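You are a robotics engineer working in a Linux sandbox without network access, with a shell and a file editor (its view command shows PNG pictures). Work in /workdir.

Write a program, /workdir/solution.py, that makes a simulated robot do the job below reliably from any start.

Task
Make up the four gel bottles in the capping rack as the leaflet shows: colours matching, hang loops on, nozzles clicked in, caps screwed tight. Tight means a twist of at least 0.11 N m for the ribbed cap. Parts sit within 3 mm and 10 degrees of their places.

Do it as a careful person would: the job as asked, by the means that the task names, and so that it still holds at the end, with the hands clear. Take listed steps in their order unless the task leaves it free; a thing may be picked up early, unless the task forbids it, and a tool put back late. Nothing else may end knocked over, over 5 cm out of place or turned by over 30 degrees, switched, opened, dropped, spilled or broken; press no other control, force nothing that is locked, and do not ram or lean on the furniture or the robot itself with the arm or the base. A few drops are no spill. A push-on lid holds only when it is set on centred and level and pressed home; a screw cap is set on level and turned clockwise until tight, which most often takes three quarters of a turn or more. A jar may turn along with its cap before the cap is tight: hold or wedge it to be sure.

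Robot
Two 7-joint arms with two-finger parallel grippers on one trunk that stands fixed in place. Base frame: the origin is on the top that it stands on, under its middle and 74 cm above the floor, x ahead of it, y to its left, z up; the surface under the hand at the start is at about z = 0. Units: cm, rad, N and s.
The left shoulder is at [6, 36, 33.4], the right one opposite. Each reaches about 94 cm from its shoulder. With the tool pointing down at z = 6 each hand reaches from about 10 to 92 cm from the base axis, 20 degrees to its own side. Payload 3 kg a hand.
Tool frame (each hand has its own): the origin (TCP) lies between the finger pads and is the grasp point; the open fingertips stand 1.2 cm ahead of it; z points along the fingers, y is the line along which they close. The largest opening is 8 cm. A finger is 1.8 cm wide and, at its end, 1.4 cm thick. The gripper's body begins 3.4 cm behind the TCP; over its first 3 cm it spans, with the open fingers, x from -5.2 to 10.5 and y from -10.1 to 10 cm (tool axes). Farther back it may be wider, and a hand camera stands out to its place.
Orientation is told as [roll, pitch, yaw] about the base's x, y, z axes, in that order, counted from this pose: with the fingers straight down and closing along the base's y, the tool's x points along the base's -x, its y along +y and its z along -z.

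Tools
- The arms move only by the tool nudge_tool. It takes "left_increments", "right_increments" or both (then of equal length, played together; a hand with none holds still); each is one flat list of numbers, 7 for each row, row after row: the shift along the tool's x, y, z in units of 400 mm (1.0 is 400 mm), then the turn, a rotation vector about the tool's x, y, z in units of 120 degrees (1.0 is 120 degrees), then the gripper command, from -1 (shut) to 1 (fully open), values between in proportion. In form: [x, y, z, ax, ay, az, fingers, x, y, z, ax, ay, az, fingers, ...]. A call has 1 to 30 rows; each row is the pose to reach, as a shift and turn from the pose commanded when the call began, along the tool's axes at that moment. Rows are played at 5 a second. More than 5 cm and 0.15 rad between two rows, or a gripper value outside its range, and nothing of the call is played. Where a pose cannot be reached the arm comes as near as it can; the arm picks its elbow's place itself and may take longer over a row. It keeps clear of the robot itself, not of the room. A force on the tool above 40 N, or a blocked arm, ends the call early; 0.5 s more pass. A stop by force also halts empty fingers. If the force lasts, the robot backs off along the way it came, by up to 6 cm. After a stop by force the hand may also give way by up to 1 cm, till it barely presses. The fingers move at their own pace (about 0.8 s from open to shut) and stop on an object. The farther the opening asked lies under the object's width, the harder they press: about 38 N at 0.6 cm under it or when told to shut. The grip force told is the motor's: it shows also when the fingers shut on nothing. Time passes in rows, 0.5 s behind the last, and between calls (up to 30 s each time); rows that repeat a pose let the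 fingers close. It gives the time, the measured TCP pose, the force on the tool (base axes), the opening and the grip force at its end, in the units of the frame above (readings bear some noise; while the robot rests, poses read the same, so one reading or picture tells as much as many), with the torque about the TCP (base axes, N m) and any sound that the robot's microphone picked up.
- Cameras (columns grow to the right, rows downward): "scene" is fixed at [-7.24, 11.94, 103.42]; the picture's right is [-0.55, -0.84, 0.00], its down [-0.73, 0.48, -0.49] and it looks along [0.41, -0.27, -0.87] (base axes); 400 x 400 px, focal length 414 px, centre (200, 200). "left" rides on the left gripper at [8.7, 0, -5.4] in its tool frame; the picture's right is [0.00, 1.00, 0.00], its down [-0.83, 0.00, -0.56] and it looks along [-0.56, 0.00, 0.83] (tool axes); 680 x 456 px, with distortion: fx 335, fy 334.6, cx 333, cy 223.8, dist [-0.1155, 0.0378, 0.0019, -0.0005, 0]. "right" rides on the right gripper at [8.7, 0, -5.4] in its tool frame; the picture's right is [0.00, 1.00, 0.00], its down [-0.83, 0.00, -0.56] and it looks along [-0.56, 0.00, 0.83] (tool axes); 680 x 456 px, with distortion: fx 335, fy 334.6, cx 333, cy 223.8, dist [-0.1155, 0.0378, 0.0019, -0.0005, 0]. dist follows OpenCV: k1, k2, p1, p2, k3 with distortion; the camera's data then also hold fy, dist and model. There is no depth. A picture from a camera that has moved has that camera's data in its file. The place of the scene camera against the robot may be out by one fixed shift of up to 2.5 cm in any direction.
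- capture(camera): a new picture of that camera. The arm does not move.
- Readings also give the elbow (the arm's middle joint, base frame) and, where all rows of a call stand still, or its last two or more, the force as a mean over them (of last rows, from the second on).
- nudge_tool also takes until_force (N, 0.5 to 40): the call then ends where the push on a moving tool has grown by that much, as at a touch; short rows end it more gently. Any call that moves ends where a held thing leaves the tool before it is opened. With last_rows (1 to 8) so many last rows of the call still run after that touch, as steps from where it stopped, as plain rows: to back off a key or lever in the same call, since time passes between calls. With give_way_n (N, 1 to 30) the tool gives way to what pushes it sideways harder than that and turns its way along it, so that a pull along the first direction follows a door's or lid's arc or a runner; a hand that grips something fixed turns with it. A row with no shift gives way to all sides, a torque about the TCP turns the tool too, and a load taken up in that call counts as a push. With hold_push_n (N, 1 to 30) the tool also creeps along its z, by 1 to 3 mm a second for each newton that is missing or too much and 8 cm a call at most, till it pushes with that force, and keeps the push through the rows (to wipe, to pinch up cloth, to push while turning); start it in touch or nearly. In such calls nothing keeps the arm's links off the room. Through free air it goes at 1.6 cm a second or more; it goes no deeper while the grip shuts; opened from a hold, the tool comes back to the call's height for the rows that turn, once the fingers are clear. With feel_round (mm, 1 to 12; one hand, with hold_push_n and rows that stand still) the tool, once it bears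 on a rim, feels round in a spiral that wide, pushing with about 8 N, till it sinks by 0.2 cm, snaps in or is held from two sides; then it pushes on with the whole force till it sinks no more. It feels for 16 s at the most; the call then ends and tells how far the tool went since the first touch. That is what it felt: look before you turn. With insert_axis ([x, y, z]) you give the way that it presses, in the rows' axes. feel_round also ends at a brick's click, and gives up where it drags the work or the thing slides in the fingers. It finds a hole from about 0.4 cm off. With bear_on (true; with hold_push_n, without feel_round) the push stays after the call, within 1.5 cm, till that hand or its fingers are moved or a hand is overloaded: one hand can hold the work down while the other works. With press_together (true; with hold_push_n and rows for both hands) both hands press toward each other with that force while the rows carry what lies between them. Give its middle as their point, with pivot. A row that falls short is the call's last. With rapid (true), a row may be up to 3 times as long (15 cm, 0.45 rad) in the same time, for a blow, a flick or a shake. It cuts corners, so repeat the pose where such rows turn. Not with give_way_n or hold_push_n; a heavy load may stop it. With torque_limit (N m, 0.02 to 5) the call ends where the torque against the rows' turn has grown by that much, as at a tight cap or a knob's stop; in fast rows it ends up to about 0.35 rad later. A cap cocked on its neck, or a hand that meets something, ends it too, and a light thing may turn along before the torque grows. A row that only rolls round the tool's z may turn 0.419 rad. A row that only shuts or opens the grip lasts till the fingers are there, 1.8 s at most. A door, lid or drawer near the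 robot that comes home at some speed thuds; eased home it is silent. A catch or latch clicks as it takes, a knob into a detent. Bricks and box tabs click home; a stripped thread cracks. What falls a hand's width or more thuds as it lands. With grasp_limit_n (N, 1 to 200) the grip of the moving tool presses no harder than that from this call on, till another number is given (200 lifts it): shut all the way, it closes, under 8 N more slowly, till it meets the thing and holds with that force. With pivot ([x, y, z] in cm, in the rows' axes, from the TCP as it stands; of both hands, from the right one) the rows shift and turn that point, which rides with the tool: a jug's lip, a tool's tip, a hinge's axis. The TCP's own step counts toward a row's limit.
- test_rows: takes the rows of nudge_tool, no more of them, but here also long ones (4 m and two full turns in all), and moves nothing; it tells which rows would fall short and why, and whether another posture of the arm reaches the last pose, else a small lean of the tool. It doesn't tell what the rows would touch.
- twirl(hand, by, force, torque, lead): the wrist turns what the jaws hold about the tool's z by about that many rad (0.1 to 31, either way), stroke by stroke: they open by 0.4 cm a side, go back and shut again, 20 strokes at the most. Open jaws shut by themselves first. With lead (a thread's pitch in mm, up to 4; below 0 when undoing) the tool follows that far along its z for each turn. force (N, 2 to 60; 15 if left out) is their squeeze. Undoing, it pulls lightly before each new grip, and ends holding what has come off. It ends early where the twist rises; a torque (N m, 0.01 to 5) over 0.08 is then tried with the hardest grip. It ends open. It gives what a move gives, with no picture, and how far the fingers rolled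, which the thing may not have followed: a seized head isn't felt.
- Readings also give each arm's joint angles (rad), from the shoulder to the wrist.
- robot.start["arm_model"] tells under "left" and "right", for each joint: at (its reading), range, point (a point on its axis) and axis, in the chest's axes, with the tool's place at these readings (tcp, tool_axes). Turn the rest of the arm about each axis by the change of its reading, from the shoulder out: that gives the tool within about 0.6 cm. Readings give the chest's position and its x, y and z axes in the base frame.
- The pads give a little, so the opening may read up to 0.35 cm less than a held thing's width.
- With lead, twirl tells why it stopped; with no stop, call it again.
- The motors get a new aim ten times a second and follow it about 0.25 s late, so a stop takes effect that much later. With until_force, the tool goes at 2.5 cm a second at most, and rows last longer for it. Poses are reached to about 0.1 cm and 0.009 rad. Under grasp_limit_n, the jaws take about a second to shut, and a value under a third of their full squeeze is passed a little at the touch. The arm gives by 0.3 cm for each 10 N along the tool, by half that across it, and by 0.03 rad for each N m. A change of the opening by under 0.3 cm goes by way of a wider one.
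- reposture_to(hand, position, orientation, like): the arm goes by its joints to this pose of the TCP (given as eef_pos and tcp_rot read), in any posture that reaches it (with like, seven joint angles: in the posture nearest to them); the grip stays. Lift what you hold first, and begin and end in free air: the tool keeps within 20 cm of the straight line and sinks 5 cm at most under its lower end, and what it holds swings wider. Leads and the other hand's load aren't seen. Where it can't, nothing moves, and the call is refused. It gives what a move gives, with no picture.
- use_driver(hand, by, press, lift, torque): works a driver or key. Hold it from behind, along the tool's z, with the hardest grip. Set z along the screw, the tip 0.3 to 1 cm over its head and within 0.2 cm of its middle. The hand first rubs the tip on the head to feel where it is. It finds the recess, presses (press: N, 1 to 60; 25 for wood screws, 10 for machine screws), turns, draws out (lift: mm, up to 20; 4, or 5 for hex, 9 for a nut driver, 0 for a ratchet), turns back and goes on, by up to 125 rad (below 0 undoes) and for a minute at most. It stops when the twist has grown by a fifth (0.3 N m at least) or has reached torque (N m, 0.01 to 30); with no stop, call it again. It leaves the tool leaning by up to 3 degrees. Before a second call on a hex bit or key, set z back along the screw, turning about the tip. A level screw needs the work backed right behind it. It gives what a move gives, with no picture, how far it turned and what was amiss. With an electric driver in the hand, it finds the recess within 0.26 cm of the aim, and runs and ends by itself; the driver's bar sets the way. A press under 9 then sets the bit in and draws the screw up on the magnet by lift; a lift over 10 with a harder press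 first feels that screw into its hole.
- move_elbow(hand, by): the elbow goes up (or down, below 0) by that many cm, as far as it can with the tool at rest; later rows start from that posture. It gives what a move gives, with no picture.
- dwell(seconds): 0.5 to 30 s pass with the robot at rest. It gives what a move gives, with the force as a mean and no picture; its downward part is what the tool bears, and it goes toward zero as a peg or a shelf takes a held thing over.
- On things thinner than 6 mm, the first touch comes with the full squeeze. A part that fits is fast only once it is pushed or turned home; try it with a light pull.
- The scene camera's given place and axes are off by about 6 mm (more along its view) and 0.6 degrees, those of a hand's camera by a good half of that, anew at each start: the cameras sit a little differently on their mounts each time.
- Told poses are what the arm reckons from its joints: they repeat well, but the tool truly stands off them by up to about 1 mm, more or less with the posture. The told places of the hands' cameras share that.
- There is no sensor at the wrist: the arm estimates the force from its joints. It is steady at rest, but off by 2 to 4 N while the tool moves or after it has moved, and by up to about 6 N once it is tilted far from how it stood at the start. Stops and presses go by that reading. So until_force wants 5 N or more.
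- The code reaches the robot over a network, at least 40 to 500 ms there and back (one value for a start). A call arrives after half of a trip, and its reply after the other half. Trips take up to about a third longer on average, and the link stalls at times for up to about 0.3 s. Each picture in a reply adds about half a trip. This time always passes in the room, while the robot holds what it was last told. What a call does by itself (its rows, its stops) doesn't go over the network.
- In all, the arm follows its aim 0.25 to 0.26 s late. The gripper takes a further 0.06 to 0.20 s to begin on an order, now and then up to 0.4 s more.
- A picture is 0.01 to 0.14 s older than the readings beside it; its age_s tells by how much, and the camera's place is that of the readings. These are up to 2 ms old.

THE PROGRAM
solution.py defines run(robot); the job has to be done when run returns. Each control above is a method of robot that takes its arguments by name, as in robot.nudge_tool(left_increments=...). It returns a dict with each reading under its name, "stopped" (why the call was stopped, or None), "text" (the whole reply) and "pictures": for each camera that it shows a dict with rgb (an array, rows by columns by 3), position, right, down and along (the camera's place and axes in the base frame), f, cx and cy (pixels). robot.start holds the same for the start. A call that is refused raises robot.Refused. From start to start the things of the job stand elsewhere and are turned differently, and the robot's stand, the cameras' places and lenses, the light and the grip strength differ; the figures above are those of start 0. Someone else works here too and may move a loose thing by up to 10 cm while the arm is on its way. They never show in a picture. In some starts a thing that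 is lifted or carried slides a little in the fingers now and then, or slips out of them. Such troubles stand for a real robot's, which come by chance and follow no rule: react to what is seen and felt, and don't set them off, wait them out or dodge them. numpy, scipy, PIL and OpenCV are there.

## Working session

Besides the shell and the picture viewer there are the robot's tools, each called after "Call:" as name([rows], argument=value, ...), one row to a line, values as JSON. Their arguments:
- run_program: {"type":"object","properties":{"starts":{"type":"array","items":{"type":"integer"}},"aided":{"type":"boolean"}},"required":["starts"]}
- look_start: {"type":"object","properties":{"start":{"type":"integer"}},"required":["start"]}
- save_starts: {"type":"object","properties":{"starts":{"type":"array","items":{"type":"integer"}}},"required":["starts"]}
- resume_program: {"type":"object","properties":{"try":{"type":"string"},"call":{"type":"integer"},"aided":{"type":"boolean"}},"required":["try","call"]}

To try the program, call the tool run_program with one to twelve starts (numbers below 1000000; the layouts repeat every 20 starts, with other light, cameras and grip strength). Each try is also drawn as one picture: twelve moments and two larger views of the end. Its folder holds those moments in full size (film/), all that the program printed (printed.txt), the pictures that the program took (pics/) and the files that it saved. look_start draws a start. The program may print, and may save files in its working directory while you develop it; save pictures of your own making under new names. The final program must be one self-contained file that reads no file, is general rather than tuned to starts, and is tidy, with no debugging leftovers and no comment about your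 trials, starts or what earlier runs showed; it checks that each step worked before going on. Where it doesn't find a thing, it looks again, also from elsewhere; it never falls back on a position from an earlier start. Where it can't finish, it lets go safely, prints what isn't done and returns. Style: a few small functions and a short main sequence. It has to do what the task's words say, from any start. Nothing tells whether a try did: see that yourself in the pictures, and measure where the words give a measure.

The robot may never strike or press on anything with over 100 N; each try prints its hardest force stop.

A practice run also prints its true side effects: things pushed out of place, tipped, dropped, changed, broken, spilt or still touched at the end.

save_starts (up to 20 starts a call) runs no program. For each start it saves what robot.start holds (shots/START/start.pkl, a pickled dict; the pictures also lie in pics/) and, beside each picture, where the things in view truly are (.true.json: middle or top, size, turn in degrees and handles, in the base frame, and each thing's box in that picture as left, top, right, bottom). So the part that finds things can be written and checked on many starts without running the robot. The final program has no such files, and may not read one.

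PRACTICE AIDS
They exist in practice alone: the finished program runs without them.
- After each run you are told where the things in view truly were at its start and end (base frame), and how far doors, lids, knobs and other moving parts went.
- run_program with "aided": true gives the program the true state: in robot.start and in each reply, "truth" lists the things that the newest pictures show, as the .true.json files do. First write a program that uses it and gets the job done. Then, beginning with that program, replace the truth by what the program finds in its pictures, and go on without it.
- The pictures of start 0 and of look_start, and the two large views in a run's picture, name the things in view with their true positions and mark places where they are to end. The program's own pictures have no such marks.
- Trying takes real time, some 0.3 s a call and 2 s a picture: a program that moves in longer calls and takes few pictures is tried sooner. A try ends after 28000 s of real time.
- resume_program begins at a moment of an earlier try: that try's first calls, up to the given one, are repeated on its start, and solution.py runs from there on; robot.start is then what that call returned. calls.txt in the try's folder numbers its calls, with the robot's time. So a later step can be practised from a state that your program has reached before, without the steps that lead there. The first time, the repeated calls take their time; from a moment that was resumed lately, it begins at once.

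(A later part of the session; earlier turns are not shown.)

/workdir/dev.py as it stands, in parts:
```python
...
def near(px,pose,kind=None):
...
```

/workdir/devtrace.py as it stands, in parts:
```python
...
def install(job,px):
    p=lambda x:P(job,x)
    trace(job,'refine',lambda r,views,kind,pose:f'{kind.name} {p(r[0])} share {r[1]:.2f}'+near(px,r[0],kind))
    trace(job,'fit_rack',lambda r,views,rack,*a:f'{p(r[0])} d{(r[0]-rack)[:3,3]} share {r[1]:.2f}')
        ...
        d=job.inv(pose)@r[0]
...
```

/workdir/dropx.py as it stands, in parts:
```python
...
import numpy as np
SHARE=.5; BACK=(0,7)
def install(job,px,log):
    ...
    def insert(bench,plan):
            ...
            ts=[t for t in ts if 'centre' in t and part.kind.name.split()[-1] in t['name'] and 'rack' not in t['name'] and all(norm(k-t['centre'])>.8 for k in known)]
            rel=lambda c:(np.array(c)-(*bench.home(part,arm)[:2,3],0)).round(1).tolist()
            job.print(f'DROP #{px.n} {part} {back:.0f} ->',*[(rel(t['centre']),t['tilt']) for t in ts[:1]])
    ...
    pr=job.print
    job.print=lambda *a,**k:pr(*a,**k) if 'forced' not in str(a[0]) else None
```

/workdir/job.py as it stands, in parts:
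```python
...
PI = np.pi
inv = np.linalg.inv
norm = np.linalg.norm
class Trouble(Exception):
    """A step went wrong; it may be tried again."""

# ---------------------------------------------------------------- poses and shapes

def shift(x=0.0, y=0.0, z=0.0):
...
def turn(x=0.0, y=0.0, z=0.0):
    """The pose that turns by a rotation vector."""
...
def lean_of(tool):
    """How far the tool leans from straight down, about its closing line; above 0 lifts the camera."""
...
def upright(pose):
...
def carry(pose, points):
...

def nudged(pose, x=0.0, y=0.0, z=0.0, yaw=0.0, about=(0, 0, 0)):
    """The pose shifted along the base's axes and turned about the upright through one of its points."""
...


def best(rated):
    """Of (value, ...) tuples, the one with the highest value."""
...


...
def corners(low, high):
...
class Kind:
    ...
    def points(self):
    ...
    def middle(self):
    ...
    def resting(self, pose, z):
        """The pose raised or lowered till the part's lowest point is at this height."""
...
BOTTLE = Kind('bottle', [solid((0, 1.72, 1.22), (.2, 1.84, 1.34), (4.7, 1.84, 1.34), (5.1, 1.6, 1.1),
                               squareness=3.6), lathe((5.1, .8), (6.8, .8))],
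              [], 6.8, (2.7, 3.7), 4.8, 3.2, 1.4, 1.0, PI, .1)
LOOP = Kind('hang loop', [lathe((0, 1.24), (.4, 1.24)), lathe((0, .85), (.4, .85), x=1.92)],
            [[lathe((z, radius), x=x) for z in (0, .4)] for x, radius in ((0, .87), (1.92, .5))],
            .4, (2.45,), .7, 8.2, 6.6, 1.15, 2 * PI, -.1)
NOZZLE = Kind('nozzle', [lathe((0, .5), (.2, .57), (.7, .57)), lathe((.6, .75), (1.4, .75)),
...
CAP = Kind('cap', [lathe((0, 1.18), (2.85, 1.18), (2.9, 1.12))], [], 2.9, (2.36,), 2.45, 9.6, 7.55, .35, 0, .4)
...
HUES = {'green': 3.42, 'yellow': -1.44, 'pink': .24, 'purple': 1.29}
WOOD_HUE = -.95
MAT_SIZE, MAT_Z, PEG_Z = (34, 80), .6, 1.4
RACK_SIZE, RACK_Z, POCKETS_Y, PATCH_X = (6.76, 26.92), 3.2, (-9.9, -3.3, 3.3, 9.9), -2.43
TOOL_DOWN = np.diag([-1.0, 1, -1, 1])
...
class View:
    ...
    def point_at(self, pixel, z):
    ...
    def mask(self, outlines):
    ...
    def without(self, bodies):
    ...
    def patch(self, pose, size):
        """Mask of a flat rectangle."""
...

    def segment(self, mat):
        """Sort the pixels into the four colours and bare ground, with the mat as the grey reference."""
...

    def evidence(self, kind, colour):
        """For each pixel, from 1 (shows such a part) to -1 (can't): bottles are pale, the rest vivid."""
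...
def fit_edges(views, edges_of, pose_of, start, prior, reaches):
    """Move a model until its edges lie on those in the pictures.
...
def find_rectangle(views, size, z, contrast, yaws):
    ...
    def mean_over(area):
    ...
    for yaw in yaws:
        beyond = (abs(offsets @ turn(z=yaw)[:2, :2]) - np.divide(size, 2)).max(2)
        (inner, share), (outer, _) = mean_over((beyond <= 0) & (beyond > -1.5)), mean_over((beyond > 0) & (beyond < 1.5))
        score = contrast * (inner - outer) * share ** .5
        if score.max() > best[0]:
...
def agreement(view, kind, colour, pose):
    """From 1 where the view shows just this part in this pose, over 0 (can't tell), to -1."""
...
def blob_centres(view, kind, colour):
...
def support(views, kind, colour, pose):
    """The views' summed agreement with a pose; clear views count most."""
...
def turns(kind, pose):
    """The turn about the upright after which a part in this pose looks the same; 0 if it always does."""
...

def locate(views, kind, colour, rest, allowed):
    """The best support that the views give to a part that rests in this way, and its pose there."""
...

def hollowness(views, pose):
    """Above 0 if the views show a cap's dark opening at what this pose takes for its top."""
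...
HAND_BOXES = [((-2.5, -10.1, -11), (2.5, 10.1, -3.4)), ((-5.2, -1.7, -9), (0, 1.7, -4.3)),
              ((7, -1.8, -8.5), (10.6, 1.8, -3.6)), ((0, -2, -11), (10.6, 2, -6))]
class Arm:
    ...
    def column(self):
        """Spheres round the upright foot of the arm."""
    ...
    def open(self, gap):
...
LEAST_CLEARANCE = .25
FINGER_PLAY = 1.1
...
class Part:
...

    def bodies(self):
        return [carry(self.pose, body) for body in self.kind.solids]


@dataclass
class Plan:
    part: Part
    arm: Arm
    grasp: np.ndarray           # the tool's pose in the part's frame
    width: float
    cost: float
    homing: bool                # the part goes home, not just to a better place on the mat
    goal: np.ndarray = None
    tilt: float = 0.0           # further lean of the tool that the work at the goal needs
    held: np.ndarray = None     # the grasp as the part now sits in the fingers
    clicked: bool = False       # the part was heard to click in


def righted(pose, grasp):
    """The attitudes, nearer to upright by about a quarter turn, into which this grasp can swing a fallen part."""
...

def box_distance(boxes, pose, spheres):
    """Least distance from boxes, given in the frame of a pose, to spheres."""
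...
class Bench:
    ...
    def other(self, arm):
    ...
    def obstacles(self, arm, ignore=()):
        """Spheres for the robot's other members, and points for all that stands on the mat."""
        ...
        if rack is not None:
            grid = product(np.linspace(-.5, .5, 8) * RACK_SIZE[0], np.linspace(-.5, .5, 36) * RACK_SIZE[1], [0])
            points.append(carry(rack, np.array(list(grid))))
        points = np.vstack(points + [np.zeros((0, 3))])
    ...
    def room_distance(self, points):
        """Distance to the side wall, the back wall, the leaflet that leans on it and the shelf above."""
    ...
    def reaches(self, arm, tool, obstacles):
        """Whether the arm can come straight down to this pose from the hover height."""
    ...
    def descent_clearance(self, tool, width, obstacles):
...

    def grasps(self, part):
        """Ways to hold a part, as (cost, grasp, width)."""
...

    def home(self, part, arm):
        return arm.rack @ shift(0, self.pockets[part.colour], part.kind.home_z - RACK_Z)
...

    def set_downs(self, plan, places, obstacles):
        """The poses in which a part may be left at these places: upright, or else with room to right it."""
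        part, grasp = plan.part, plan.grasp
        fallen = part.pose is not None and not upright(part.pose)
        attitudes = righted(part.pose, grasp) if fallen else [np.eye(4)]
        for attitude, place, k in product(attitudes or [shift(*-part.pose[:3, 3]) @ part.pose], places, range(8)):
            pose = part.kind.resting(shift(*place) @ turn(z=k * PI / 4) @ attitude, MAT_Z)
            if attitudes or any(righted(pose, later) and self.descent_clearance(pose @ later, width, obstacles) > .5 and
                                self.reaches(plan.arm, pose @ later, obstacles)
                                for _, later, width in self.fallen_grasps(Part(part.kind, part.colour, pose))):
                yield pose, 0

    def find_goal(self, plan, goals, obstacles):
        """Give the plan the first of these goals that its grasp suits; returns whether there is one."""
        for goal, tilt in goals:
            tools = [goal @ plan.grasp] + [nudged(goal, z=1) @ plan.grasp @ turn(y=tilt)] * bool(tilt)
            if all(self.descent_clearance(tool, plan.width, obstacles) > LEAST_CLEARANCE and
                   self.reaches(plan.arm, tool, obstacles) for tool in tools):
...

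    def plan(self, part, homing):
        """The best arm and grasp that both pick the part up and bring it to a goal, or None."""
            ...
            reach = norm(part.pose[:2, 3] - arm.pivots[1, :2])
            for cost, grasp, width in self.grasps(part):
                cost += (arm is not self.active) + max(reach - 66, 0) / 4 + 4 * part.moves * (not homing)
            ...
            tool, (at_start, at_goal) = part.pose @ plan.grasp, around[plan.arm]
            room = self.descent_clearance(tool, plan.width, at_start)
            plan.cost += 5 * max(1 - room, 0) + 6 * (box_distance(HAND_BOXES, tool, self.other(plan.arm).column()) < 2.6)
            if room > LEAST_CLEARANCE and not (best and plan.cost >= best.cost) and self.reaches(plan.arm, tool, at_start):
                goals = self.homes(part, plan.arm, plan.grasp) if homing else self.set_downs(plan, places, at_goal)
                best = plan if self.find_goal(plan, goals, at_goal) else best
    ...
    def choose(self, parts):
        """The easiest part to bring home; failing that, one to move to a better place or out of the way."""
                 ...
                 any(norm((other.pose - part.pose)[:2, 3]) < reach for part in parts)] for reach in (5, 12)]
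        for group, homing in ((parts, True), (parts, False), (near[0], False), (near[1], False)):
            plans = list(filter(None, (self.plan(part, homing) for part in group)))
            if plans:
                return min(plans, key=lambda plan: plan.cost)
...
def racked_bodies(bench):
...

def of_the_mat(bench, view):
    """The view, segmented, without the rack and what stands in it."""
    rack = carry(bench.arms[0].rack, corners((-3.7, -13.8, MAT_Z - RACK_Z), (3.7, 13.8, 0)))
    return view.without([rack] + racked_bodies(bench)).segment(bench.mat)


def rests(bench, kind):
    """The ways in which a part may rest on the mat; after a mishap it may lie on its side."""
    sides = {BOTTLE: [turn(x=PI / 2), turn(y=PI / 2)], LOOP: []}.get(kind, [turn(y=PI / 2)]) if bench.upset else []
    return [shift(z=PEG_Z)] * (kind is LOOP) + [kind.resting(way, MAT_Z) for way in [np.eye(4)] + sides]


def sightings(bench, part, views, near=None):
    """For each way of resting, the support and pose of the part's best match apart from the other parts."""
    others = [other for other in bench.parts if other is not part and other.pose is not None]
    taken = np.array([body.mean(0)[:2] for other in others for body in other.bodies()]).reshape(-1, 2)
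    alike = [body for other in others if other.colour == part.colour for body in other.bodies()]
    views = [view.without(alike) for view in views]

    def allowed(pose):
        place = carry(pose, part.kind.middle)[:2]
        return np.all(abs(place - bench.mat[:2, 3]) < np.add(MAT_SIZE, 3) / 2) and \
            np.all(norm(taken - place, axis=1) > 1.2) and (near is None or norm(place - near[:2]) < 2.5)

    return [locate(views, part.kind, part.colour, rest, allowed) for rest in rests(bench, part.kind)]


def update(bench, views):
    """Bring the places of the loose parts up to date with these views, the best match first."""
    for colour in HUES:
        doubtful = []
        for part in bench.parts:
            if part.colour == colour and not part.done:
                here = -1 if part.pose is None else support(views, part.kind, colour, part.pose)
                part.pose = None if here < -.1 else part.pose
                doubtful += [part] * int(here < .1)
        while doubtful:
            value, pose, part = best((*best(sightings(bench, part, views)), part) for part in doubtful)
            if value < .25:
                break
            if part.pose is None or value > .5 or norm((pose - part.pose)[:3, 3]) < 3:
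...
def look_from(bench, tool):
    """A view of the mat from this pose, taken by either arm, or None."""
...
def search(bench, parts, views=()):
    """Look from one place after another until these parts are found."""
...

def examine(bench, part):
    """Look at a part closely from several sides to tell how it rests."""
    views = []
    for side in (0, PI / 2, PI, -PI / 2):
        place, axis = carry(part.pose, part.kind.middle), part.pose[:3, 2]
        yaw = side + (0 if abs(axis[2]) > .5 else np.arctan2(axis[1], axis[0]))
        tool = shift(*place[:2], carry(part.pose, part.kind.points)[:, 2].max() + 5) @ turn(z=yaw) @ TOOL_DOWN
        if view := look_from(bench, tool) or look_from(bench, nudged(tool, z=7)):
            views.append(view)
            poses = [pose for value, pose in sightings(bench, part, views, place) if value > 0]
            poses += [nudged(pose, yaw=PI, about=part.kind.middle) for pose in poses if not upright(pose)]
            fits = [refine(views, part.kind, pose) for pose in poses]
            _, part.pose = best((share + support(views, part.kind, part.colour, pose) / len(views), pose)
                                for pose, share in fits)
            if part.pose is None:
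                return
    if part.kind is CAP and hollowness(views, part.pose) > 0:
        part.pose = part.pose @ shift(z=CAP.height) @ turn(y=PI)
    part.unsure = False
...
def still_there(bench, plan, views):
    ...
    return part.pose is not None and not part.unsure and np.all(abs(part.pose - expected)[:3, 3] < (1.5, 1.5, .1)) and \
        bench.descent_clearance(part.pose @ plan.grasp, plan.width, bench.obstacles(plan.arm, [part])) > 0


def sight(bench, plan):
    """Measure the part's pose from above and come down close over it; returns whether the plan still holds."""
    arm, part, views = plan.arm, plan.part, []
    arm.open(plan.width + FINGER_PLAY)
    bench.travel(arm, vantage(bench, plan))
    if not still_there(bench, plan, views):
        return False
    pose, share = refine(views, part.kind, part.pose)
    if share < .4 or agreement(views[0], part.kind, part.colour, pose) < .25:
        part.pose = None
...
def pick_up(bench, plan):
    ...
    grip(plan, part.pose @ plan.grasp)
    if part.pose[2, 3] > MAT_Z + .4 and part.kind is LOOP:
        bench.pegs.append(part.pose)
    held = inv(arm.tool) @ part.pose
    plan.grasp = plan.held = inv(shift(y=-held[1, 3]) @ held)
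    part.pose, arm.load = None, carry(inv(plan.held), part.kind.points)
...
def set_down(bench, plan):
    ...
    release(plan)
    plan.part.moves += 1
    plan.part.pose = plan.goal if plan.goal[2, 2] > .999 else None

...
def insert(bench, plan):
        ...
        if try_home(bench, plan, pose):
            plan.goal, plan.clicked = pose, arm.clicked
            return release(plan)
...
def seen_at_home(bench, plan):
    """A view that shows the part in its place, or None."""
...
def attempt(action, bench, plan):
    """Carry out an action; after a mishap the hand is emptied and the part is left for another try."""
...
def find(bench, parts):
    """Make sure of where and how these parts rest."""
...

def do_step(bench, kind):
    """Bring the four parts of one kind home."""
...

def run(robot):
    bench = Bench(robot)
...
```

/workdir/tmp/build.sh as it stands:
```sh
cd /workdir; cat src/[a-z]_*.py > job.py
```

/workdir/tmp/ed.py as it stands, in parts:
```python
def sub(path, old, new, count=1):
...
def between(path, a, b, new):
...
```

```bash
cd /workdir; cp -r src src_v3; cd tmp; python3 - <<'EOF'
from ed import *
# ---- shapes
between(S,'def nudged(','def best(','''def nudged(pose, x=0.0, y=0.0, z=0.0, yaw=0.0, roll=0.0, pitch=0.0, about=(0, 0, 0)):
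    """The pose shifted along the base's axes and turned round them, about one of its own points."""
    point = carry(pose, np.array(about))
    return shift(*point + (x, y, z)) @ turn(roll, pitch, yaw) @ shift(*-point) @ pose


def beyond(points, size):
    """How far points lie outside a rectangle round the origin."""
    return (abs(points[..., :2]) - np.divide(size, 2)).max(-1)


''')
# ---- vision
between(V,'    def segment(self, mat):','    def evidence(','''    def segment(self, mat, rack=()):
        """Sort the pixels into the four colours and bare ground, with the mat as the grey reference."""
        smooth = cv2.GaussianBlur(self.image, (0, 0), 1.0)
        logs = np.log(smooth + 4)
        shown, on_rack = self.shown > 0, self.mask(map(self.hull, rack)) > 0
        on_mat = self.patch(mat, MAT_SIZE) & shown & ~on_rack
        grey = logs[on_mat][::7] if on_mat.sum() > 2000 else logs[::5, ::5].reshape(-1, 3)
        red, green, blue = np.moveaxis(logs - np.median(grey, 0), -1, 0)
        self.chroma = np.dstack([red - green - .045, blue - green + .05])
        self.strength, hue = norm(self.chroma, axis=2), np.arctan2(self.chroma[..., 1], self.chroma[..., 0])

        def tinted(about, within):
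            return shown & (self.strength > .1) & (np.cos(hue - about) > np.cos(within))

        wood = tinted(WOOD_HUE, .27) & (self.strength < .4)
        glare = (smooth.max(2) > 248) & ~on_mat
        self.colours = {name: tinted(about, .4) & ~wood & ~glare for name, about in HUES.items()}
        plain = ~np.any(list(self.colours.values()), 0)
        self.ground = np.where(on_rack, .3 * plain, wood | (plain & on_mat & (green < .4)))
        self.whitish = plain & on_mat & ~wood & (green > .6)
        self.evidences = {}
        return self

''')
sub(V,'''        beyond = (abs(offsets @ turn(z=yaw)[:2, :2]) - np.divide(size, 2)).max(2)
        (inner, share), (outer, _) = mean_over((beyond <= 0) & (beyond > -1.5)), mean_over((beyond > 0) & (beyond < 1.5))
''','''        out = beyond(offsets @ turn(z=yaw)[:2, :2], size)
        (inner, share), (outer, _) = mean_over((out <= 0) & (out > -1.5)), mean_over((out > 0) & (out < 1.5))
''')
between(V,'def locate(','def hollowness(','''def freedoms(kind, pose, free):
    """The ways of moving (x, y, z, yaw, roll, pitch) left to a part that is free, or else rests on something level."""
    return np.eye(6)[[0, 1, 2, 3, 4, 5] if free else [0, 1, 3] if turns(kind, pose) else [0, 1]]


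def climb(rate, kind, pose, free=False):
    """Move a part step by step while its rating grows; returns the rating and the pose."""
    value, moves = rate(pose), freedoms(kind, pose, free) * (1, 1, 1, .7, .5, .5)
    for step in (.5, .25, .1):
        for _ in range(5 + 5 * free):
            trials = [nudged(pose, *step * move, about=kind.middle) for move in np.vstack([moves, -moves])]
            better = best((rate(trial), trial) for trial in trials)
            if better[0] <= value:
                break
            value, pose = better
    return value, pose


def locate(views, kind, colour, rest, allowed):
    """The best support that the views give to a part that rests in this way, and its pose there."""
    def rate(pose):
        return support(views, kind, colour, pose) if allowed(pose) else -9

    starts = []
    for view in views:
        for pixel in blob_centres(view, kind, colour):
            centre = view.point_at(pixel, carry(rest, kind.middle)[2])
            poses = [turn(z=yaw) @ rest for yaw in np.arange(0, turns(kind, rest) or .1, PI / 4)]
            poses = [shift(*centre - carry(pose, kind.middle)) @ pose for pose in poses]
            starts.append(best((agreement(view, kind, colour, pose), pose) for pose in poses if allowed(pose)))
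    starts = sorted((pose for value, pose in starts if value > -.1), key=rate)
    return best(climb(rate, kind, pose) for pose in starts[-4:])


def refine(views, kind, pose, free=False):
    """Fit a part's outline to the views; returns its pose and the share that fits."""
    moves = freedoms(kind, pose, free)

    def pose_of(values):
        return nudged(pose, *values @ moves, about=kind.middle * (0, 0, 1))

    values, share = fit_edges(views, partial(part_edges, kind), pose_of, np.zeros(len(moves)),
                              lambda values: values, (8, 5, 3, 2.5))
    return pose_of(values), share


def identify(views, kind, colour, poses):
    """Of these resting poses, refined, the one that suits the views best, unless a leaning one does far better."""
    rate = partial(support, views, kind, colour)

    def rated(pose, free):
        pose, share = refine(views, kind, pose, free)
        return share + rate(pose) / len(views) - .15 * free, pose

    poses = poses + [nudged(pose, yaw=PI, about=kind.middle) for pose in poses if not upright(pose)]
    fits = sorted((rated(pose, False) for pose in poses), key=lambda fit: -fit[0])
    if len(views) > 2:
        fits += [rated(climb(rate, kind, pose, True)[1], True) for _, pose in fits[:4]]
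    return best(fits)


''')
# ---- bench
sub(B,'''    def bodies(self):
        return [carry(self.pose, body) for body in self.kind.solids]
''','''    def bodies(self):
        return [carry(self.pose, body) for body in self.kind.solids]

    def floor(self):
        """Height of the surface below it."""
        lowest = carry(self.pose, self.kind.points)[:, 2].min()
        return RACK_Z if lowest > RACK_Z - .4 else MAT_Z if lowest > MAT_Z / 2 else 0

    def maybe_home(self):
        """Whether it was taken to its place and has not been seen elsewhere since."""
        return self.sent is not None and (
            self.pose is None or self.pose[2, 2] > .98 and norm((self.pose - self.sent.goal)[:3, 3]) < .6)
''')
sub(B,'''    held: np.ndarray = None     # the grasp as the part now sits in the fingers
''','''    room: float = 0.0           # clearance of the hand on its way down to the part
    held: np.ndarray = None     # the grasp as the part now sits in the fingers
    inside: bool = False        # the part was felt to go in
''')
between(B,'def righted(','def box_distance(','''def swings(pose, tool):
    """The turns about the closing line by which the tool can stand a fallen part up, or nearly so.

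    A part that is upside down only gets as far as lying on its side.
    """
    lean, full = lean_of(tool), np.arctan2(np.cross(pose[:3, 2], (0, 0, 1)) @ tool[:3, 1], pose[2, 2])
    if pose[2, 2] < -.5:
        full = np.sign(.23 - lean if pose[2, 2] < -.95 else full) * (abs(full) - PI / 2)
    shorts = (0, .15, .26, .33, .5)[:4 if pose[2, 2] > -.5 else 5]
    return [swing for swing in full - np.sign(full) * np.array(shorts) if -.8 < lean + swing < 1.3]


''')
sub(B,'''            grid = product(np.linspace(-.5, .5, 8) * RACK_SIZE[0], np.linspace(-.5, .5, 36) * RACK_SIZE[1], [0])
''','''            z = -1 if ignore and ignore[0].pose is not None and ignore[0].floor() == RACK_Z else 0
            grid = product(np.linspace(-.5, .5, 8) * RACK_SIZE[0], np.linspace(-.5, .5, 36) * RACK_SIZE[1], [z])
''')
between(B,'    def grasps(self, part):','    def home(self','''    def grasps(self, part, homing):
        """Ways to hold a part, as (cost, grasp, width)."""
        kind = part.kind
        if not upright(part.pose):
            yield from self.fallen_grasps(part)
            return
        if kind is BOTTLE:
            sides = [(turn(z=k * PI / 2), kind.widths[k % 2], 2.5 * (k % 2)) for k in range(4)]
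        elif kind is LOOP:
            sides = [(turn(z=k * PI + off), kind.widths[0], 8 * abs(off)) for k in (0, 1) for off in np.arange(-3, 4) * .15]
            sides += [(shift(kind.middle[0]) @ turn(z=k * PI / 2), kind.widths[1], 6) for k in (1, -1) if not homing]
        else:
            sides = [(turn(z=k * PI / 12), kind.widths[0], 0) for k in range(24)]
        height = max(kind.grip_z, part.floor() + 1.27 - part.pose[2, 3])
        for (side, width, cost), lean in product(sides, (0, .15, -.15, .3, -.3, .45, -.45, .6, .75)):
            z = height + 1.2 * (np.cos(lean) - 1) + .6 * abs(np.sin(lean))
            yield cost + 12 * abs(lean), side @ shift(z=z) @ turn(y=lean) @ TOOL_DOWN, width

    def fallen_grasps(self, part):
        """Ways to hold a fallen part across; those that lean far let the hand swing it up."""
        kind, axis = part.kind, part.pose[:3, 2]
        spots = {BOTTLE: ((3.8, None, 0), (1.4, None, 2), (6.1, 1.6, 4))}.get(kind, [(.8 * kind.grip_z, None, 0)])
        yaws = np.arctan2(axis[1], axis[0]) + np.arange(0, 2 * PI, PI if axis[2] > -.95 else PI / 6)
        for (along, width, cost), yaw, lean in product(spots, yaws, (-.42, -.3, 0, .3, .55, .8, .88)):
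            point = carry(part.pose, np.array([0, 0, along]))
            tool = shift(*point[:2], max(point[2] + .6, part.floor() + 1.6)) @ turn(z=yaw) @ turn(y=lean) @ TOOL_DOWN
            grasp, swing = inv(part.pose) @ tool, swings(part.pose, tool)
            cost += 2 + 4 * abs(lean + swing[0] / 2 - .23) if swing else 12 + 4 * abs(lean)
            yield cost, grasp, width or kind.widths[0 if abs(grasp[1, 1]) > .9 else -1]

''')
between(B,'    def set_downs(self','    def find_goal(','''    def set_downs(self, plan, places, obstacles):
        """The poses in which a part may be left at these places: upright, or else with room to right it."""
        part, attitudes = plan.part, [np.eye(4)]
        if part.pose is not None and not upright(part.pose):
            tool = part.pose @ plan.grasp
            attitudes = [turn(*swing * tool[:3, 1]) @ part.pose for swing in swings(part.pose, tool)]
        for attitude, place, k in product(attitudes or [part.pose], places, range(8)):
            pose = shift(*place) @ turn(z=k * PI / 4) @ shift(*-attitude[:3, 3]) @ attitude
            pose = part.kind.resting(pose, MAT_Z)
            if attitudes or self.can_right(plan.arm, Part(part.kind, part.colour, pose), obstacles):
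                yield pose, 0

    def can_right(self, arm, part, obstacles):
        return any(cost < 4 and self.descent_clearance(part.pose @ grasp, width, obstacles) > .5 and
                   self.reaches(arm, part.pose @ grasp, obstacles) for cost, grasp, width in self.fallen_grasps(part))

''')
sub(B,"def plan(self, part, homing):","def plan(self, part, homing, least=LEAST_CLEARANCE):")
sub(B,"in self.grasps(part):","in self.grasps(part, homing):")
between(B,"            room = self.descent_clearance(tool, plan.width, at_start)","                goals = self.homes",'''            plan.room = self.descent_clearance(tool, plan.width, at_start)
            plan.cost += 5 * max(1 - plan.room, 0) + 6 * (box_distance(HAND_BOXES, tool, self.other(plan.arm).column()) < 2.6)
            if plan.room > least and not (best and plan.cost >= best.cost) and self.reaches(plan.arm, tool, at_start):
''')
sub(B,'''        for group, homing in ((parts, True), (parts, False), (near[0], False), (near[1], False)):
            plans = list(filter(None, (self.plan(part, homing) for part in group)))
''','''        for group, *how in ((parts, True), (parts, False), (near[0], False), (parts, False, -.5), (near[1], False)):
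            plans = list(filter(None, (self.plan(part, *how) for part in group)))
''')
sub(S,"            .4, (2.45,), .7,","            .4, (2.45, 4.0), .7,")
# ---- job
between(E,'def of_the_mat(','def update(','''def of_the_mat(bench, view):
    """The view, segmented, without what stands in the rack; the rack itself only counts after a mishap."""
    rack = bench.arms[0].rack
    block = [carry(rack, corners((-3.7, -13.8, MAT_Z - RACK_Z), (3.7, 13.8, 0)))]
    patches = [carry(rack, corners((PATCH_X - .55, y - 1.4, 0), (PATCH_X + .55, y + 1.4, 0))) for y in POCKETS_Y]
    return view.without(racked_bodies(bench) + (patches if bench.upset else block)).segment(bench.mat, block)


def rests(bench, part):
    """The ways in which a part may rest, as (floor, pose); after a mishap it may lie on its side, and anywhere."""
    kind, ways, floors = part.kind, [np.eye(4)], [MAT_Z]
    if bench.upset and (part.pose is None or part.unsure or not upright(part.pose) or part.floor() != MAT_Z):
        ways += {BOTTLE: [turn(x=PI / 2), turn(y=PI / 2)], LOOP: []}.get(kind, [turn(y=PI / 2)])
        floors += [RACK_Z, 0]
    return [(MAT_Z, shift(z=PEG_Z))] * (kind is LOOP) + [(z, kind.resting(way, z)) for z in floors for way in ways]


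def has_floor(bench, place, z):
    """Whether the rack, the mat or the table beside it lies at this height under a place."""
    off_rack, off_mat = (beyond(carry(inv(pose), place), size)
                         for pose, size in ((bench.arms[0].rack, RACK_SIZE), (bench.mat, MAT_SIZE)))
    return off_rack < .5 if z == RACK_Z else off_mat < 1.5 if z else 0 < off_mat < 10 and bench.room_distance(place) > 0


def apart_from_others(bench, part, views):
    alike = [other for other in bench.parts if other.colour == part.colour and other is not part]
    return [view.without(body for other in alike if other.pose is not None for body in other.bodies()) for view in views]


def sightings(bench, part, views, near=None):
    """For each way of resting, the support and pose of the part's best match where no other part is."""
    taken = np.array([body.mean(0) for other in bench.parts if other is not part and other.pose is not None
                      for body in other.bodies()]).reshape(-1, 3)

    def allowed(floor, pose):
        place = carry(pose, part.kind.middle)
        return has_floor(bench, place, floor) and np.all(norm((taken - place)[:, :2], axis=1) > 1.2) and \\
            (near is None or norm((place - near)[:2]) < 3.5)

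    return [locate(views, part.kind, part.colour, rest, partial(allowed, floor)) for floor, rest in rests(bench, part)]


''')
sub(E,"best((*best(sightings(bench, part, views)), part) for part in doubtful)","best((*best(sightings(bench, part, apart_from_others(bench, part, views))), part)\n                                     for part in doubtful)")
between(E,'def examine(','# ------','''def examine(bench, part):
    """Look at a part closely from several sides to tell how it rests."""
    views, kind = [], part.kind
    for side in (0, PI / 2, PI, -PI / 2):
        place, axis = carry(part.pose, kind.middle), part.pose[:3, 2]
        yaw = side + (0 if abs(axis[2]) > .5 else np.arctan2(axis[1], axis[0]))
        tool = shift(*place[:2], carry(part.pose, kind.points)[:, 2].max() + 5) @ turn(z=yaw) @ TOOL_DOWN
        if view := look_from(bench, tool) or look_from(bench, nudged(tool, z=7)):
            views += apart_from_others(bench, part, [view])
            part.pose = best([(0, part.pose)] + sightings(bench, part, views, place))[1]
    poses = [pose for value, pose in sightings(bench, part, views, carry(part.pose, kind.middle)) if value > 0]
    value, pose = identify(views, kind, part.colour, poses + [part.sent.goal] * bool(part.sent) if part.sent else poses)
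    if value > .4 and kind is CAP and hollowness(views, pose) > 0:
        pose = pose @ shift(z=CAP.height) @ turn(y=PI)
    part.pose, part.unsure = pose if value > .4 else None, False


''')
sub(E,"poses + [part.sent.goal] * bool(part.sent) if part.sent else poses","poses + ([part.sent.goal] if part.sent else [])")
sub(E,"bench.obstacles(plan.arm, [part])) > 0\n","bench.obstacles(plan.arm, [part])) > min(plan.room - .25, 0)\n")
sub(E,"    if part.pose[2, 3] > MAT_Z + .4 and part.kind is LOOP:","    if part.kind is LOOP and abs(part.pose[2, 3] - PEG_Z) < .2:")
sub(E,"inv(shift(y=-held[1, 3]) @ held)","inv(shift(y=(inv(plan.grasp) - held)[1, 3]) @ held)")
sub(E,"    plan.part.moves += 1\n","    plan.part.moves, plan.part.sent = plan.part.moves + 1, None\n")
sub(E,"plan.goal, plan.clicked = pose, arm.clicked","plan.goal, plan.inside, plan.clicked = pose, True, arm.clicked")
sub(E,'''    arm.open(plan.width + FINGER_PLAY)
    view = seen_at_home(bench, plan)
    if view is None:
        return
''','''    arm.open(plan.width + FINGER_PLAY)
    part.pose, view = None, seen_at_home(bench, plan)
    if view is None:
        part.sent = None
        raise Trouble(f'the {part} is not in its place')
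''')
sub(E,"    part.pose, view = None, seen_at_home(bench, plan)\n","    part.pose = None\n    view = seen_at_home(bench, plan)\n")
between(E,'def do_step(','def run(','''def advance(bench, parts):
    """Do the next thing that brings one of these parts nearer to being finished."""
    if not any(part.sent and part.sent.inside for part in parts):
        find(bench, parts)
    for part in parts:
        if part.maybe_home():
            return attempt(finish, bench, part.sent)
    plan = bench.choose(parts)
    if not plan.part.unsure:
        attempt(transfer, bench, plan)
    if not plan.homing:
        find(bench, [plan.part])


def do_step(bench, kind):
    """Bring the four parts of one kind home."""
    for _ in range(36):
        parts = [part for part in bench.parts if part.kind is kind and not part.done]
        if not parts:
            return
        advance(bench, parts)
    raise Trouble(f'not every {kind.name} is in its place')


''')
EOF
cd ..; sed -i 's/lambda r,views,kind,pose:f/lambda r,views,kind,pose,free=False:len(views)==1 and f/; s/keep(.refine.,lambda r,views,kind,pose:/keep("refine",lambda r,views,kind,pose,free=False:/' devtrace.py; sh tmp/build.sh; python3 -m pyflakes job.py 2>&1 | head; cd tmp; python3 tp.py 0 18 | cut -c1-200
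```

```text
python3.13: No module named pyflakes
0 8.3 71 [16] RRRL' LLLL LLR'L LLL(5.6,-26d)L(6.8,17d) 
18 10.3 75 [15] hemmed yellow cap [18.  -0.6] True RRRR'(4.4,9d) LLLL(5.6,0d) R'RRL LLLR 
```

```bash
cd /workdir; python3 - <<'EOF'
import sys; sys.path.insert(0,'tmp')
from ed import *
sub('dropx.py',"SHARE=.5; BACK=(0,7)","SHARE=.4; BACK=(0,5)")
sub('dropx.py',"            rel=lambda","            ts.sort(key=lambda t:norm(np.array(t['centre'][:2])-tool[:2,3]))\n            rel=lambda")
sub('dropx.py',"job.print=lambda *a,**k:pr(*a,**k) if 'forced' not in str(a[0]) else None","job.print=lambda *a,**k:pr(*[str(x).replace('Trouble with the ','!')[:75] for x in a],**k) if 'forced' not in str(a[0]) else None")
EOF
cat > tmp/sm.py <<'EOF'
import re,sys
# compact story of a run from the first DROP/Trouble on
run=sys.argv[1]; pat=sys.argv[2] if len(sys.argv)>2 else 'DROP|Trouble|^!'; n=int(sys.argv[3]) if len(sys.argv)>3 else 20; k=int(sys.argv[4]) if len(sys.argv)>4 else 0
call=0; out=[]
for l in open(f'/workdir/runs/{run}/log.txt'):
    m=re.match(r'\s+#(\d+)',l)
    if m: call=m[1]
    if re.match(r'(DROP|Trouble|!|choose|sight.*False|examine|update|seen_at|try_home|Giving|Traceback|Not done)',l):
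        l=re.sub(r' \([\d.]+s\)','',l.strip()); l=re.sub(r'\s+',' ',l).replace('hang ','').replace('true ','').replace('[ ','[').replace(' ]',']').replace('=== ','').replace('.000','').replace(' tilt 0.00','')
        l=re.sub(r'(\d\.\d)\d+',r'\1',l); out.append(f'{call} {l[:150]}')
idx=[i for i,l in enumerate(out) if re.search(pat,l.split(' ',1)[1])]
print('\n'.join(out[idx[k]:idx[k]+n]))
EOF
```

```text
(no output)
```

Call:
run_program(starts=[1,5,10,14], aided=true)

```text
start 1: the program ran to its end; ended at 3203 s after 1285 calls; force stops 20, the hardest at 62 N; side effects: none; picture: runs/031_start1/film.png
truly, at the start (base frame, cm): open mint bottle middle [35.9, 34.8, 4.0], turned -16.0 degrees; hang loop middle [30.7, -29.1, 1.6], turned 0.0 degrees; open lemon bottle middle [22.2, 11.2, 4.0], turned -94.0 degrees; hang loop middle [37.2, -29.1, 1.6], turned 0.0 degrees; open rose bottle middle [23.5, 27.5, 4.0], turned 129.0 degrees; hang loop middle [36.2, -22.1, 1.6], turned 0.0 degrees; open lavender bottle middle [31.1, 18.9, 4.0], turned 84.0 degrees; hang loop middle [29.7, -22.1, 1.6], turned 0.0 degrees; dropper nozzle middle [23.0, 6.0, 1.6], turned -3.0 degrees; ribbed cap middle [21.4, -15.7, 2.1], turned 38.0 degrees; dropper nozzle middle [44.7, 31.2, 1.6], turned -71.0 degrees; ribbed cap middle [21.2, -31.8, 2.1], turned 150.0 degrees; dropper nozzle middle [39.1, -5.7, 1.6], turned -89.0 degrees; ribbed cap middle [48.7, -21.0, 2.1], turned -151.0 degrees; dropper nozzle middle [37.3, 17.7, 1.6], turned 121.0 degrees; ribbed cap middle [48.4, -5.5, 2.1], turned 152.0 degrees
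truly, at the end (base frame, cm): open mint bottle middle [30.4, 8.3, 4.8], turned 90.0 degrees; hang loop middle [31.2, 8.3, 6.8], turned 4.0 degrees; open lemon bottle middle [30.4, 1.7, 4.8], turned -90.0 degrees; hang loop middle [31.2, 1.8, 6.8], turned 9.0 degrees; open rose bottle middle [30.5, -4.8, 4.8], turned -90.0 degrees; hang loop middle [31.3, -4.6, 7.5], turned 20.0 degrees; open lavender bottle middle [30.5, -11.5, 4.8], turned 90.0 degrees; hang loop middle [30.9, -15.7, 1.7], turned 6.0 degrees; dropper nozzle middle [23.0, 6.0, 1.6], turned -3.0 degrees; ribbed cap middle [21.4, -15.7, 2.1], turned 38.0 degrees; dropper nozzle middle [44.7, 31.2, 1.6], turned -71.0 degrees; ribbed cap middle [21.2, -31.8, 2.1], turned 150.0 degrees; dropper nozzle middle [39.1, -5.7, 1.6], turned -89.0 degrees; ribbed cap middle [48.7, -21.0, 2.1], turned -151.0 degrees; dropper nozzle middle [37.3, 17.7, 1.6], turned 121.0 degrees; ribbed cap middle [48.4, -5.5, 2.1], turned 152.0 degrees
DROP #75 green bottle 1 -> ([0.1, -1.1, 4.8], 54)
DROP #160 pink hang loop 0 -> ([0.9, 0.3, 7.5], 42)
!pink hang loop: the pink hang loop is not in its place
DROP #274 purple hang loop 4 -> ([0.5, -4.2, 1.7], 90)
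!purple hang loop: the purple hang loop is not in its place
DROP #343 green hang loop 2 -> ([0.4, -3.4, 3.4], 180)
!green hang loop: stopped in row 3 (right hand): the force on the tool pass
!green hang loop: stopped in row 3 (right hand): the force on the tool pass
!green hang loop: stopped in row 3 (left hand): the force on the tool passe
!green hang loop: stopped in row 3 (right hand): the force on the tool pass
!green hang loop: stopped in row 3 (right hand): the force on the tool pass
!green hang loop: stopped in row 3 (right hand): the force on the tool pass
!green hang loop: the green hang loop does not look as expected
!green hang loop: stopped in row 3 (left hand): the force on the tool passe
!green hang loop: stopped in row 3 (right hand): the force on the tool pass
!green hang loop: stopped in row 3 (right hand): the force on the tool pass
!green hang loop: stopped in row 3 (left hand): the force on the tool passe
!green hang loop: stopped in row 3 (right hand): the force on the tool pass
!green hang loop: stopped in row 3 (left hand): the force on the tool passe
!green hang loop: stopped in row 3 (left hand): the force on the tool passe
!green hang loop: stopped in row 3 (left hand): the force on the tool passe
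!green hang loop: stopped in row 3 (right hand): the force on the tool pass
!green hang loop: stopped in row 3 (left hand): the force on the tool passe
!green hang loop: stopped in row 3 (right hand): the force on the tool pass
!green hang loop: stopped in row 3 (right hand): the force on the tool pass
!green hang loop: stopped in row 3 (left hand): the force on the tool passe
!green hang loop: stopped in row 3 (right hand): the force on the tool pass
!green hang loop: the fingers did not close on the green hang loop
!green hang loop: the fingers did not close on the green hang loop
!green hang loop: the fingers did not close on the green hang loop
!green hang loop: the fingers did not close on the green hang loop
!green hang loop: the fingers did not close on the green hang loop
!green hang loop: the fingers did not close on the green hang loop
Giving up: not every hang loop is in its place
Not done: green hang loop, pink hang loop, purple hang loop, green nozzle, yellow noz

start 5: the program ran to its end; ended at 2591 s after 1170 calls; force stops 0; side effects: none; picture: runs/031_start5/film.png
truly, at the start (base frame, cm): open mint bottle middle [46.8, 0.4, 4.0], turned -75.0 degrees; hang loop middle [30.7, -34.1, 1.6], turned 0.0 degrees; open lemon bottle middle [19.1, 15.1, 4.0], turned -121.0 degrees; hang loop middle [37.2, -34.1, 1.6], turned 0.0 degrees; open rose bottle middle [40.2, 0.2, 4.0], turned -134.0 degrees; hang loop middle [36.2, -27.1, 1.6], turned 0.0 degrees; open lavender bottle middle [32.3, 25.5, 4.0], turned 140.0 degrees; hang loop middle [29.7, -27.1, 1.6], turned 0.0 degrees; dropper nozzle middle [21.5, 6.7, 1.6], turned 120.0 degrees; ribbed cap middle [23.2, -1.3, 2.1], turned -9.0 degrees; dropper nozzle middle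 [48.8, -26.1, 1.6], turned -148.0 degrees; ribbed cap middle [36.9, 10.8, 2.1], turned 40.0 degrees; dropper nozzle middle [22.6, 22.5, 1.6], turned -176.0 degrees; ribbed cap middle [46.5, -15.2, 2.1], turned 131.0 degrees; dropper nozzle middle [31.7, 30.3, 1.6], turned 36.0 degrees; ribbed cap middle [49.7, 12.9, 2.1], turned -68.0 degrees
truly, at the end (base frame, cm): open mint bottle middle [30.4, 3.3, 4.8], turned -94.0 degrees; hang loop middle [31.1, 3.3, 6.8], turned -6.0 degrees; open lemon bottle middle [30.4, -3.4, 4.8], turned -90.0 degrees; hang loop middle [31.2, -3.2, 6.8], turned 13.0 degrees; open rose bottle middle [30.4, -9.9, 4.8], turned 87.0 degrees; hang loop middle [31.0, -9.6, 6.8], turned 25.0 degrees; open lavender bottle middle [30.4, -16.5, 4.8], turned 87.0 degrees; hang loop middle [31.0, -16.6, 6.8], turned 1.0 degrees; ribbed cap middle [30.4, 3.3, 8.4], turned 172.0 degrees; dropper nozzle middle [30.4, -3.4, 8.6], turned 133.0 degrees; ribbed cap middle [30.2, -0.2, 6.5], turned 65.0 degrees; ribbed cap middle [30.4, -9.9, 8.4], turned -119.0 degrees; ribbed cap middle [30.4, -16.5, 8.4], turned -31.0 degrees
DROP #181 purple hang loop 3 -> ([-0.2, -6.3, 0.8], 0)
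DROP #261 pink nozzle 2 -> ([-7.3, 2.7, 1.3], 90)
DROP #307 yellow nozzle 5 -> ([3.1, -3.8, 4.2], 0)
!pink nozzle: the fingers met something on the way to the pink nozzle
!pink nozzle: the fingers met something on the way to the pink nozzle
DROP #485 pink cap 2 -> ([10.3, 1.5, 1.8], 89)
DROP #510 purple cap 1 ->
DROP #539 yellow cap 0 -> ([0.2, 3.0, 6.5], 135)
!yellow cap: the yellow cap does not look as expected
!yellow cap: the yellow cap does not look as expected
!yellow cap: the yellow cap does not look as expected
!yellow cap: the yellow cap does not look as expected
!yellow cap: the yellow cap does not look as expected
!yellow cap: the yellow cap does not look as expected
!yellow cap: the yellow cap does not look as expected
!yellow cap: the yellow cap does not look as expected
!yellow cap: the yellow cap does not look as expected
!yellow cap: the yellow cap does not look as expected
!yellow cap: the yellow cap does not look as expected
!yellow cap: the yellow cap does not look as expected
!yellow cap: the yellow cap does not look as expected
!yellow cap: the yellow cap does not look as expected
!yellow cap: the yellow cap does not look as expected
!yellow cap: the yellow cap does not look as expected
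Giving up: not every cap is in its place
Not done: yellow cap

start 10: the program ran to its end; ended at 993 s after 498 calls; force stops 0; side effects: none; picture: runs/031_start10/film.png
truly, at the start (base frame, cm): open mint bottle middle [35.8, 15.2, 4.0], turned -1.0 degrees; hang loop middle [30.7, -29.1, 1.6], turned 0.0 degrees; open lemon bottle middle [24.4, 33.3, 4.0], turned 45.0 degrees; hang loop middle [37.2, -29.1, 1.6], turned 0.0 degrees; open rose bottle middle [21.7, -5.2, 4.0], turned 14.0 degrees; hang loop middle [36.2, -22.1, 1.6], turned 0.0 degrees; open lavender bottle middle [41.7, 31.3, 4.0], turned -79.0 degrees; hang loop middle [29.7, -22.1, 1.6], turned 0.0 degrees; dropper nozzle middle [50.7, 15.3, 1.6], turned -129.0 degrees; ribbed cap middle [46.7, -21.5, 2.1], turned -108.0 degrees; dropper nozzle middle [20.9, 25.3, 1.6], turned 51.0 degrees; ribbed cap middle [30.5, 19.8, 2.1], turned 129.0 degrees; dropper nozzle middle [41.1, -22.6, 1.6], turned -47.0 degrees; ribbed cap middle [45.3, -5.9, 2.1], turned 2.0 degrees; dropper nozzle middle [23.3, -9.6, 1.6], turned -95.0 degrees; ribbed cap middle [22.2, 15.4, 2.1], turned 96.0 degrees
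truly, at the end (base frame, cm): open mint bottle middle [30.4, 8.3, 4.8], turned 90.0 degrees; hang loop middle [31.1, 8.3, 6.8], turned 5.0 degrees; open lemon bottle middle [30.4, 1.7, 4.8], turned 89.0 degrees; hang loop middle [31.2, 1.7, 6.8], turned 5.0 degrees; open rose bottle middle [30.4, -4.9, 4.8], turned 90.0 degrees; hang loop middle [31.1, -4.9, 6.8], turned 6.0 degrees; open lavender bottle middle [30.4, -11.5, 4.8], turned -88.0 degrees; hang loop middle [31.2, -11.4, 6.8], turned 4.0 degrees; dropper nozzle middle [46.2, 3.7, 1.6], turned -172.0 degrees; ribbed cap middle [46.7, -21.5, 2.1], turned -108.0 degrees; dropper nozzle middle [19.6, 0.8, 1.3], turned -163.0 degrees; ribbed cap middle [30.5, 19.8, 2.1], turned 129.0 degrees; dropper nozzle middle [30.4, -4.9, 8.6], turned 133.0 degrees; ribbed cap middle [45.3, -5.9, 2.1], turned 2.0 degrees; dropper nozzle middle [27.8, -10.8, 4.2], turned 100.0 degrees; ribbed cap middle [22.2, 15.4, 2.1], turned 96.0 degrees
!pink bottle: the pink bottle has rolled over in the fingers
DROP #69 green bottle 3 -> ([1.9, 2.4, 6.6], 0)
!pink bottle: the pink bottle does not look as expected
!yellow bottle: the yellow bottle is not in its place
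DROP #307 green nozzle 1 -> ([11.2, -4.1, 1.3], 90)
DROP #334 purple nozzle 3 -> ([-2.6, 0.7, 4.2], 0)
!purple nozzle: the purple nozzle is not in its place
DROP #443 yellow nozzle 4 -> ([-10.8, -0.9, 1.3], 90)
!green nozzle: stopped (right hand): the held thing left the tool; the comm
)
                              ^^^^^^^^^^^^^^^^^^^^^^^^^^^^^^^^^^^^^^
  File "/workdir/job.py", line 276, in fit_edges
    found.append((view, points, normals, *view.seek_edges(view.project(carry(pose, points)), normals, reach)))
                                                                       ~~~~~^^^^^^^^^^^^^^
  File "/workdir/job.py", line 64, in carry
    return points @ pose[:3, :3].T + pose[:3, 3]
           ~~~~~~~^~~~~~~~~~~~~~~~
ValueError: matmul: Input operand 1 has a mismatch in its core dimension 0, with gufunc signature (n?,k),(k,m?)->(n?,m?) (size 3 is different from 0)

start 14: the program ran to its end; ended at 552 s after 232 calls; force stops 1, the hardest at 42 N; side effects: none; picture: runs/031_start14/film.png
truly, at the start (base frame, cm): open mint bottle middle [48.0, 5.4, 4.0], turned -44.0 degrees; hang loop middle [30.7, -24.1, 1.6], turned 0.0 degrees; open lemon bottle middle [50.6, 24.8, 4.0], turned 32.0 degrees; hang loop middle [37.2, -24.1, 1.6], turned 0.0 degrees; open rose bottle middle [29.2, 38.7, 4.0], turned -92.0 degrees; hang loop middle [36.2, -17.1, 1.6], turned 0.0 degrees; open lavender bottle middle [20.9, 7.7, 4.0], turned -168.0 degrees; hang loop middle [29.7, -17.1, 1.6], turned 0.0 degrees; ribbed cap middle [50.6, -4.3, 2.1], turned 133.0 degrees; dropper nozzle middle [45.5, -10.5, 1.6], turned -9.0 degrees; ribbed cap middle [40.3, -28.6, 2.1], turned -154.0 degrees; dropper nozzle middle [47.1, -14.2, 1.6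], turned -30.0 degrees; ribbed cap middle [33.5, -30.2, 2.1], turned -57.0 degrees; dropper nozzle middle [48.5, 12.5, 1.6], turned 86.0 degrees; ribbed cap middle [47.9, 18.8, 2.1], turned -63.0 degrees; bottling leaflet middle [64.7, 0.0, 13.3], turned -89.0 degrees
truly, at the end (base frame, cm): open mint bottle middle [30.3, 13.3, 4.8], turned -91.0 degrees; hang loop middle [30.7, -24.1, 1.6], turned 0.0 degrees; open lemon bottle middle [30.4, 6.7, 4.8], turned 90.0 degrees; hang loop middle [37.2, -24.1, 1.6], turned 0.0 degrees; open rose bottle middle [30.4, 0.1, 4.8], turned -90.0 degrees; hang loop middle [36.2, -17.1, 1.6], turned 0.0 degrees; open lavender bottle middle [30.3, -6.5, 4.8], turned -91.0 degrees; hang loop middle [29.7, -17.1, 1.6], turned 0.0 degrees; dropper nozzle middle [19.2, 12.4, 1.6], turned -76.0 degrees; ribbed cap middle [50.6, -4.3, 2.1], turned 133.0 degrees; dropper nozzle middle [45.5, -10.5, 1.6], turned -9.0 degrees; ribbed cap middle [40.3, -28.6, 2.1], turned -154.0 degrees; dropper nozzle middle [47.1, -14.2, 1.6], turned -30.0 degrees; ribbed cap middle [33.5, -30.2, 2.1], turned -57.0 degrees; dropper nozzle middle [48.5, 12.5, 1.6], turned 86.0 degrees; ribbed cap middle [47.9, 18.8, 2.1], turned -63.0 degrees
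DROP #75 yellow bottle 2 -> ([1.2, 1.1, 6.6], 0)
!yellow bottle: the yellow bottle does not look as expected
!pink bottle: the pink bottle is not in its place
!yellow bottle: the yellow bottle does not look as expected
Giving up: no part of this step can be reached
Not done: pink bottle, green hang loop, yellow hang loop, pink hang loop, purple hang
```

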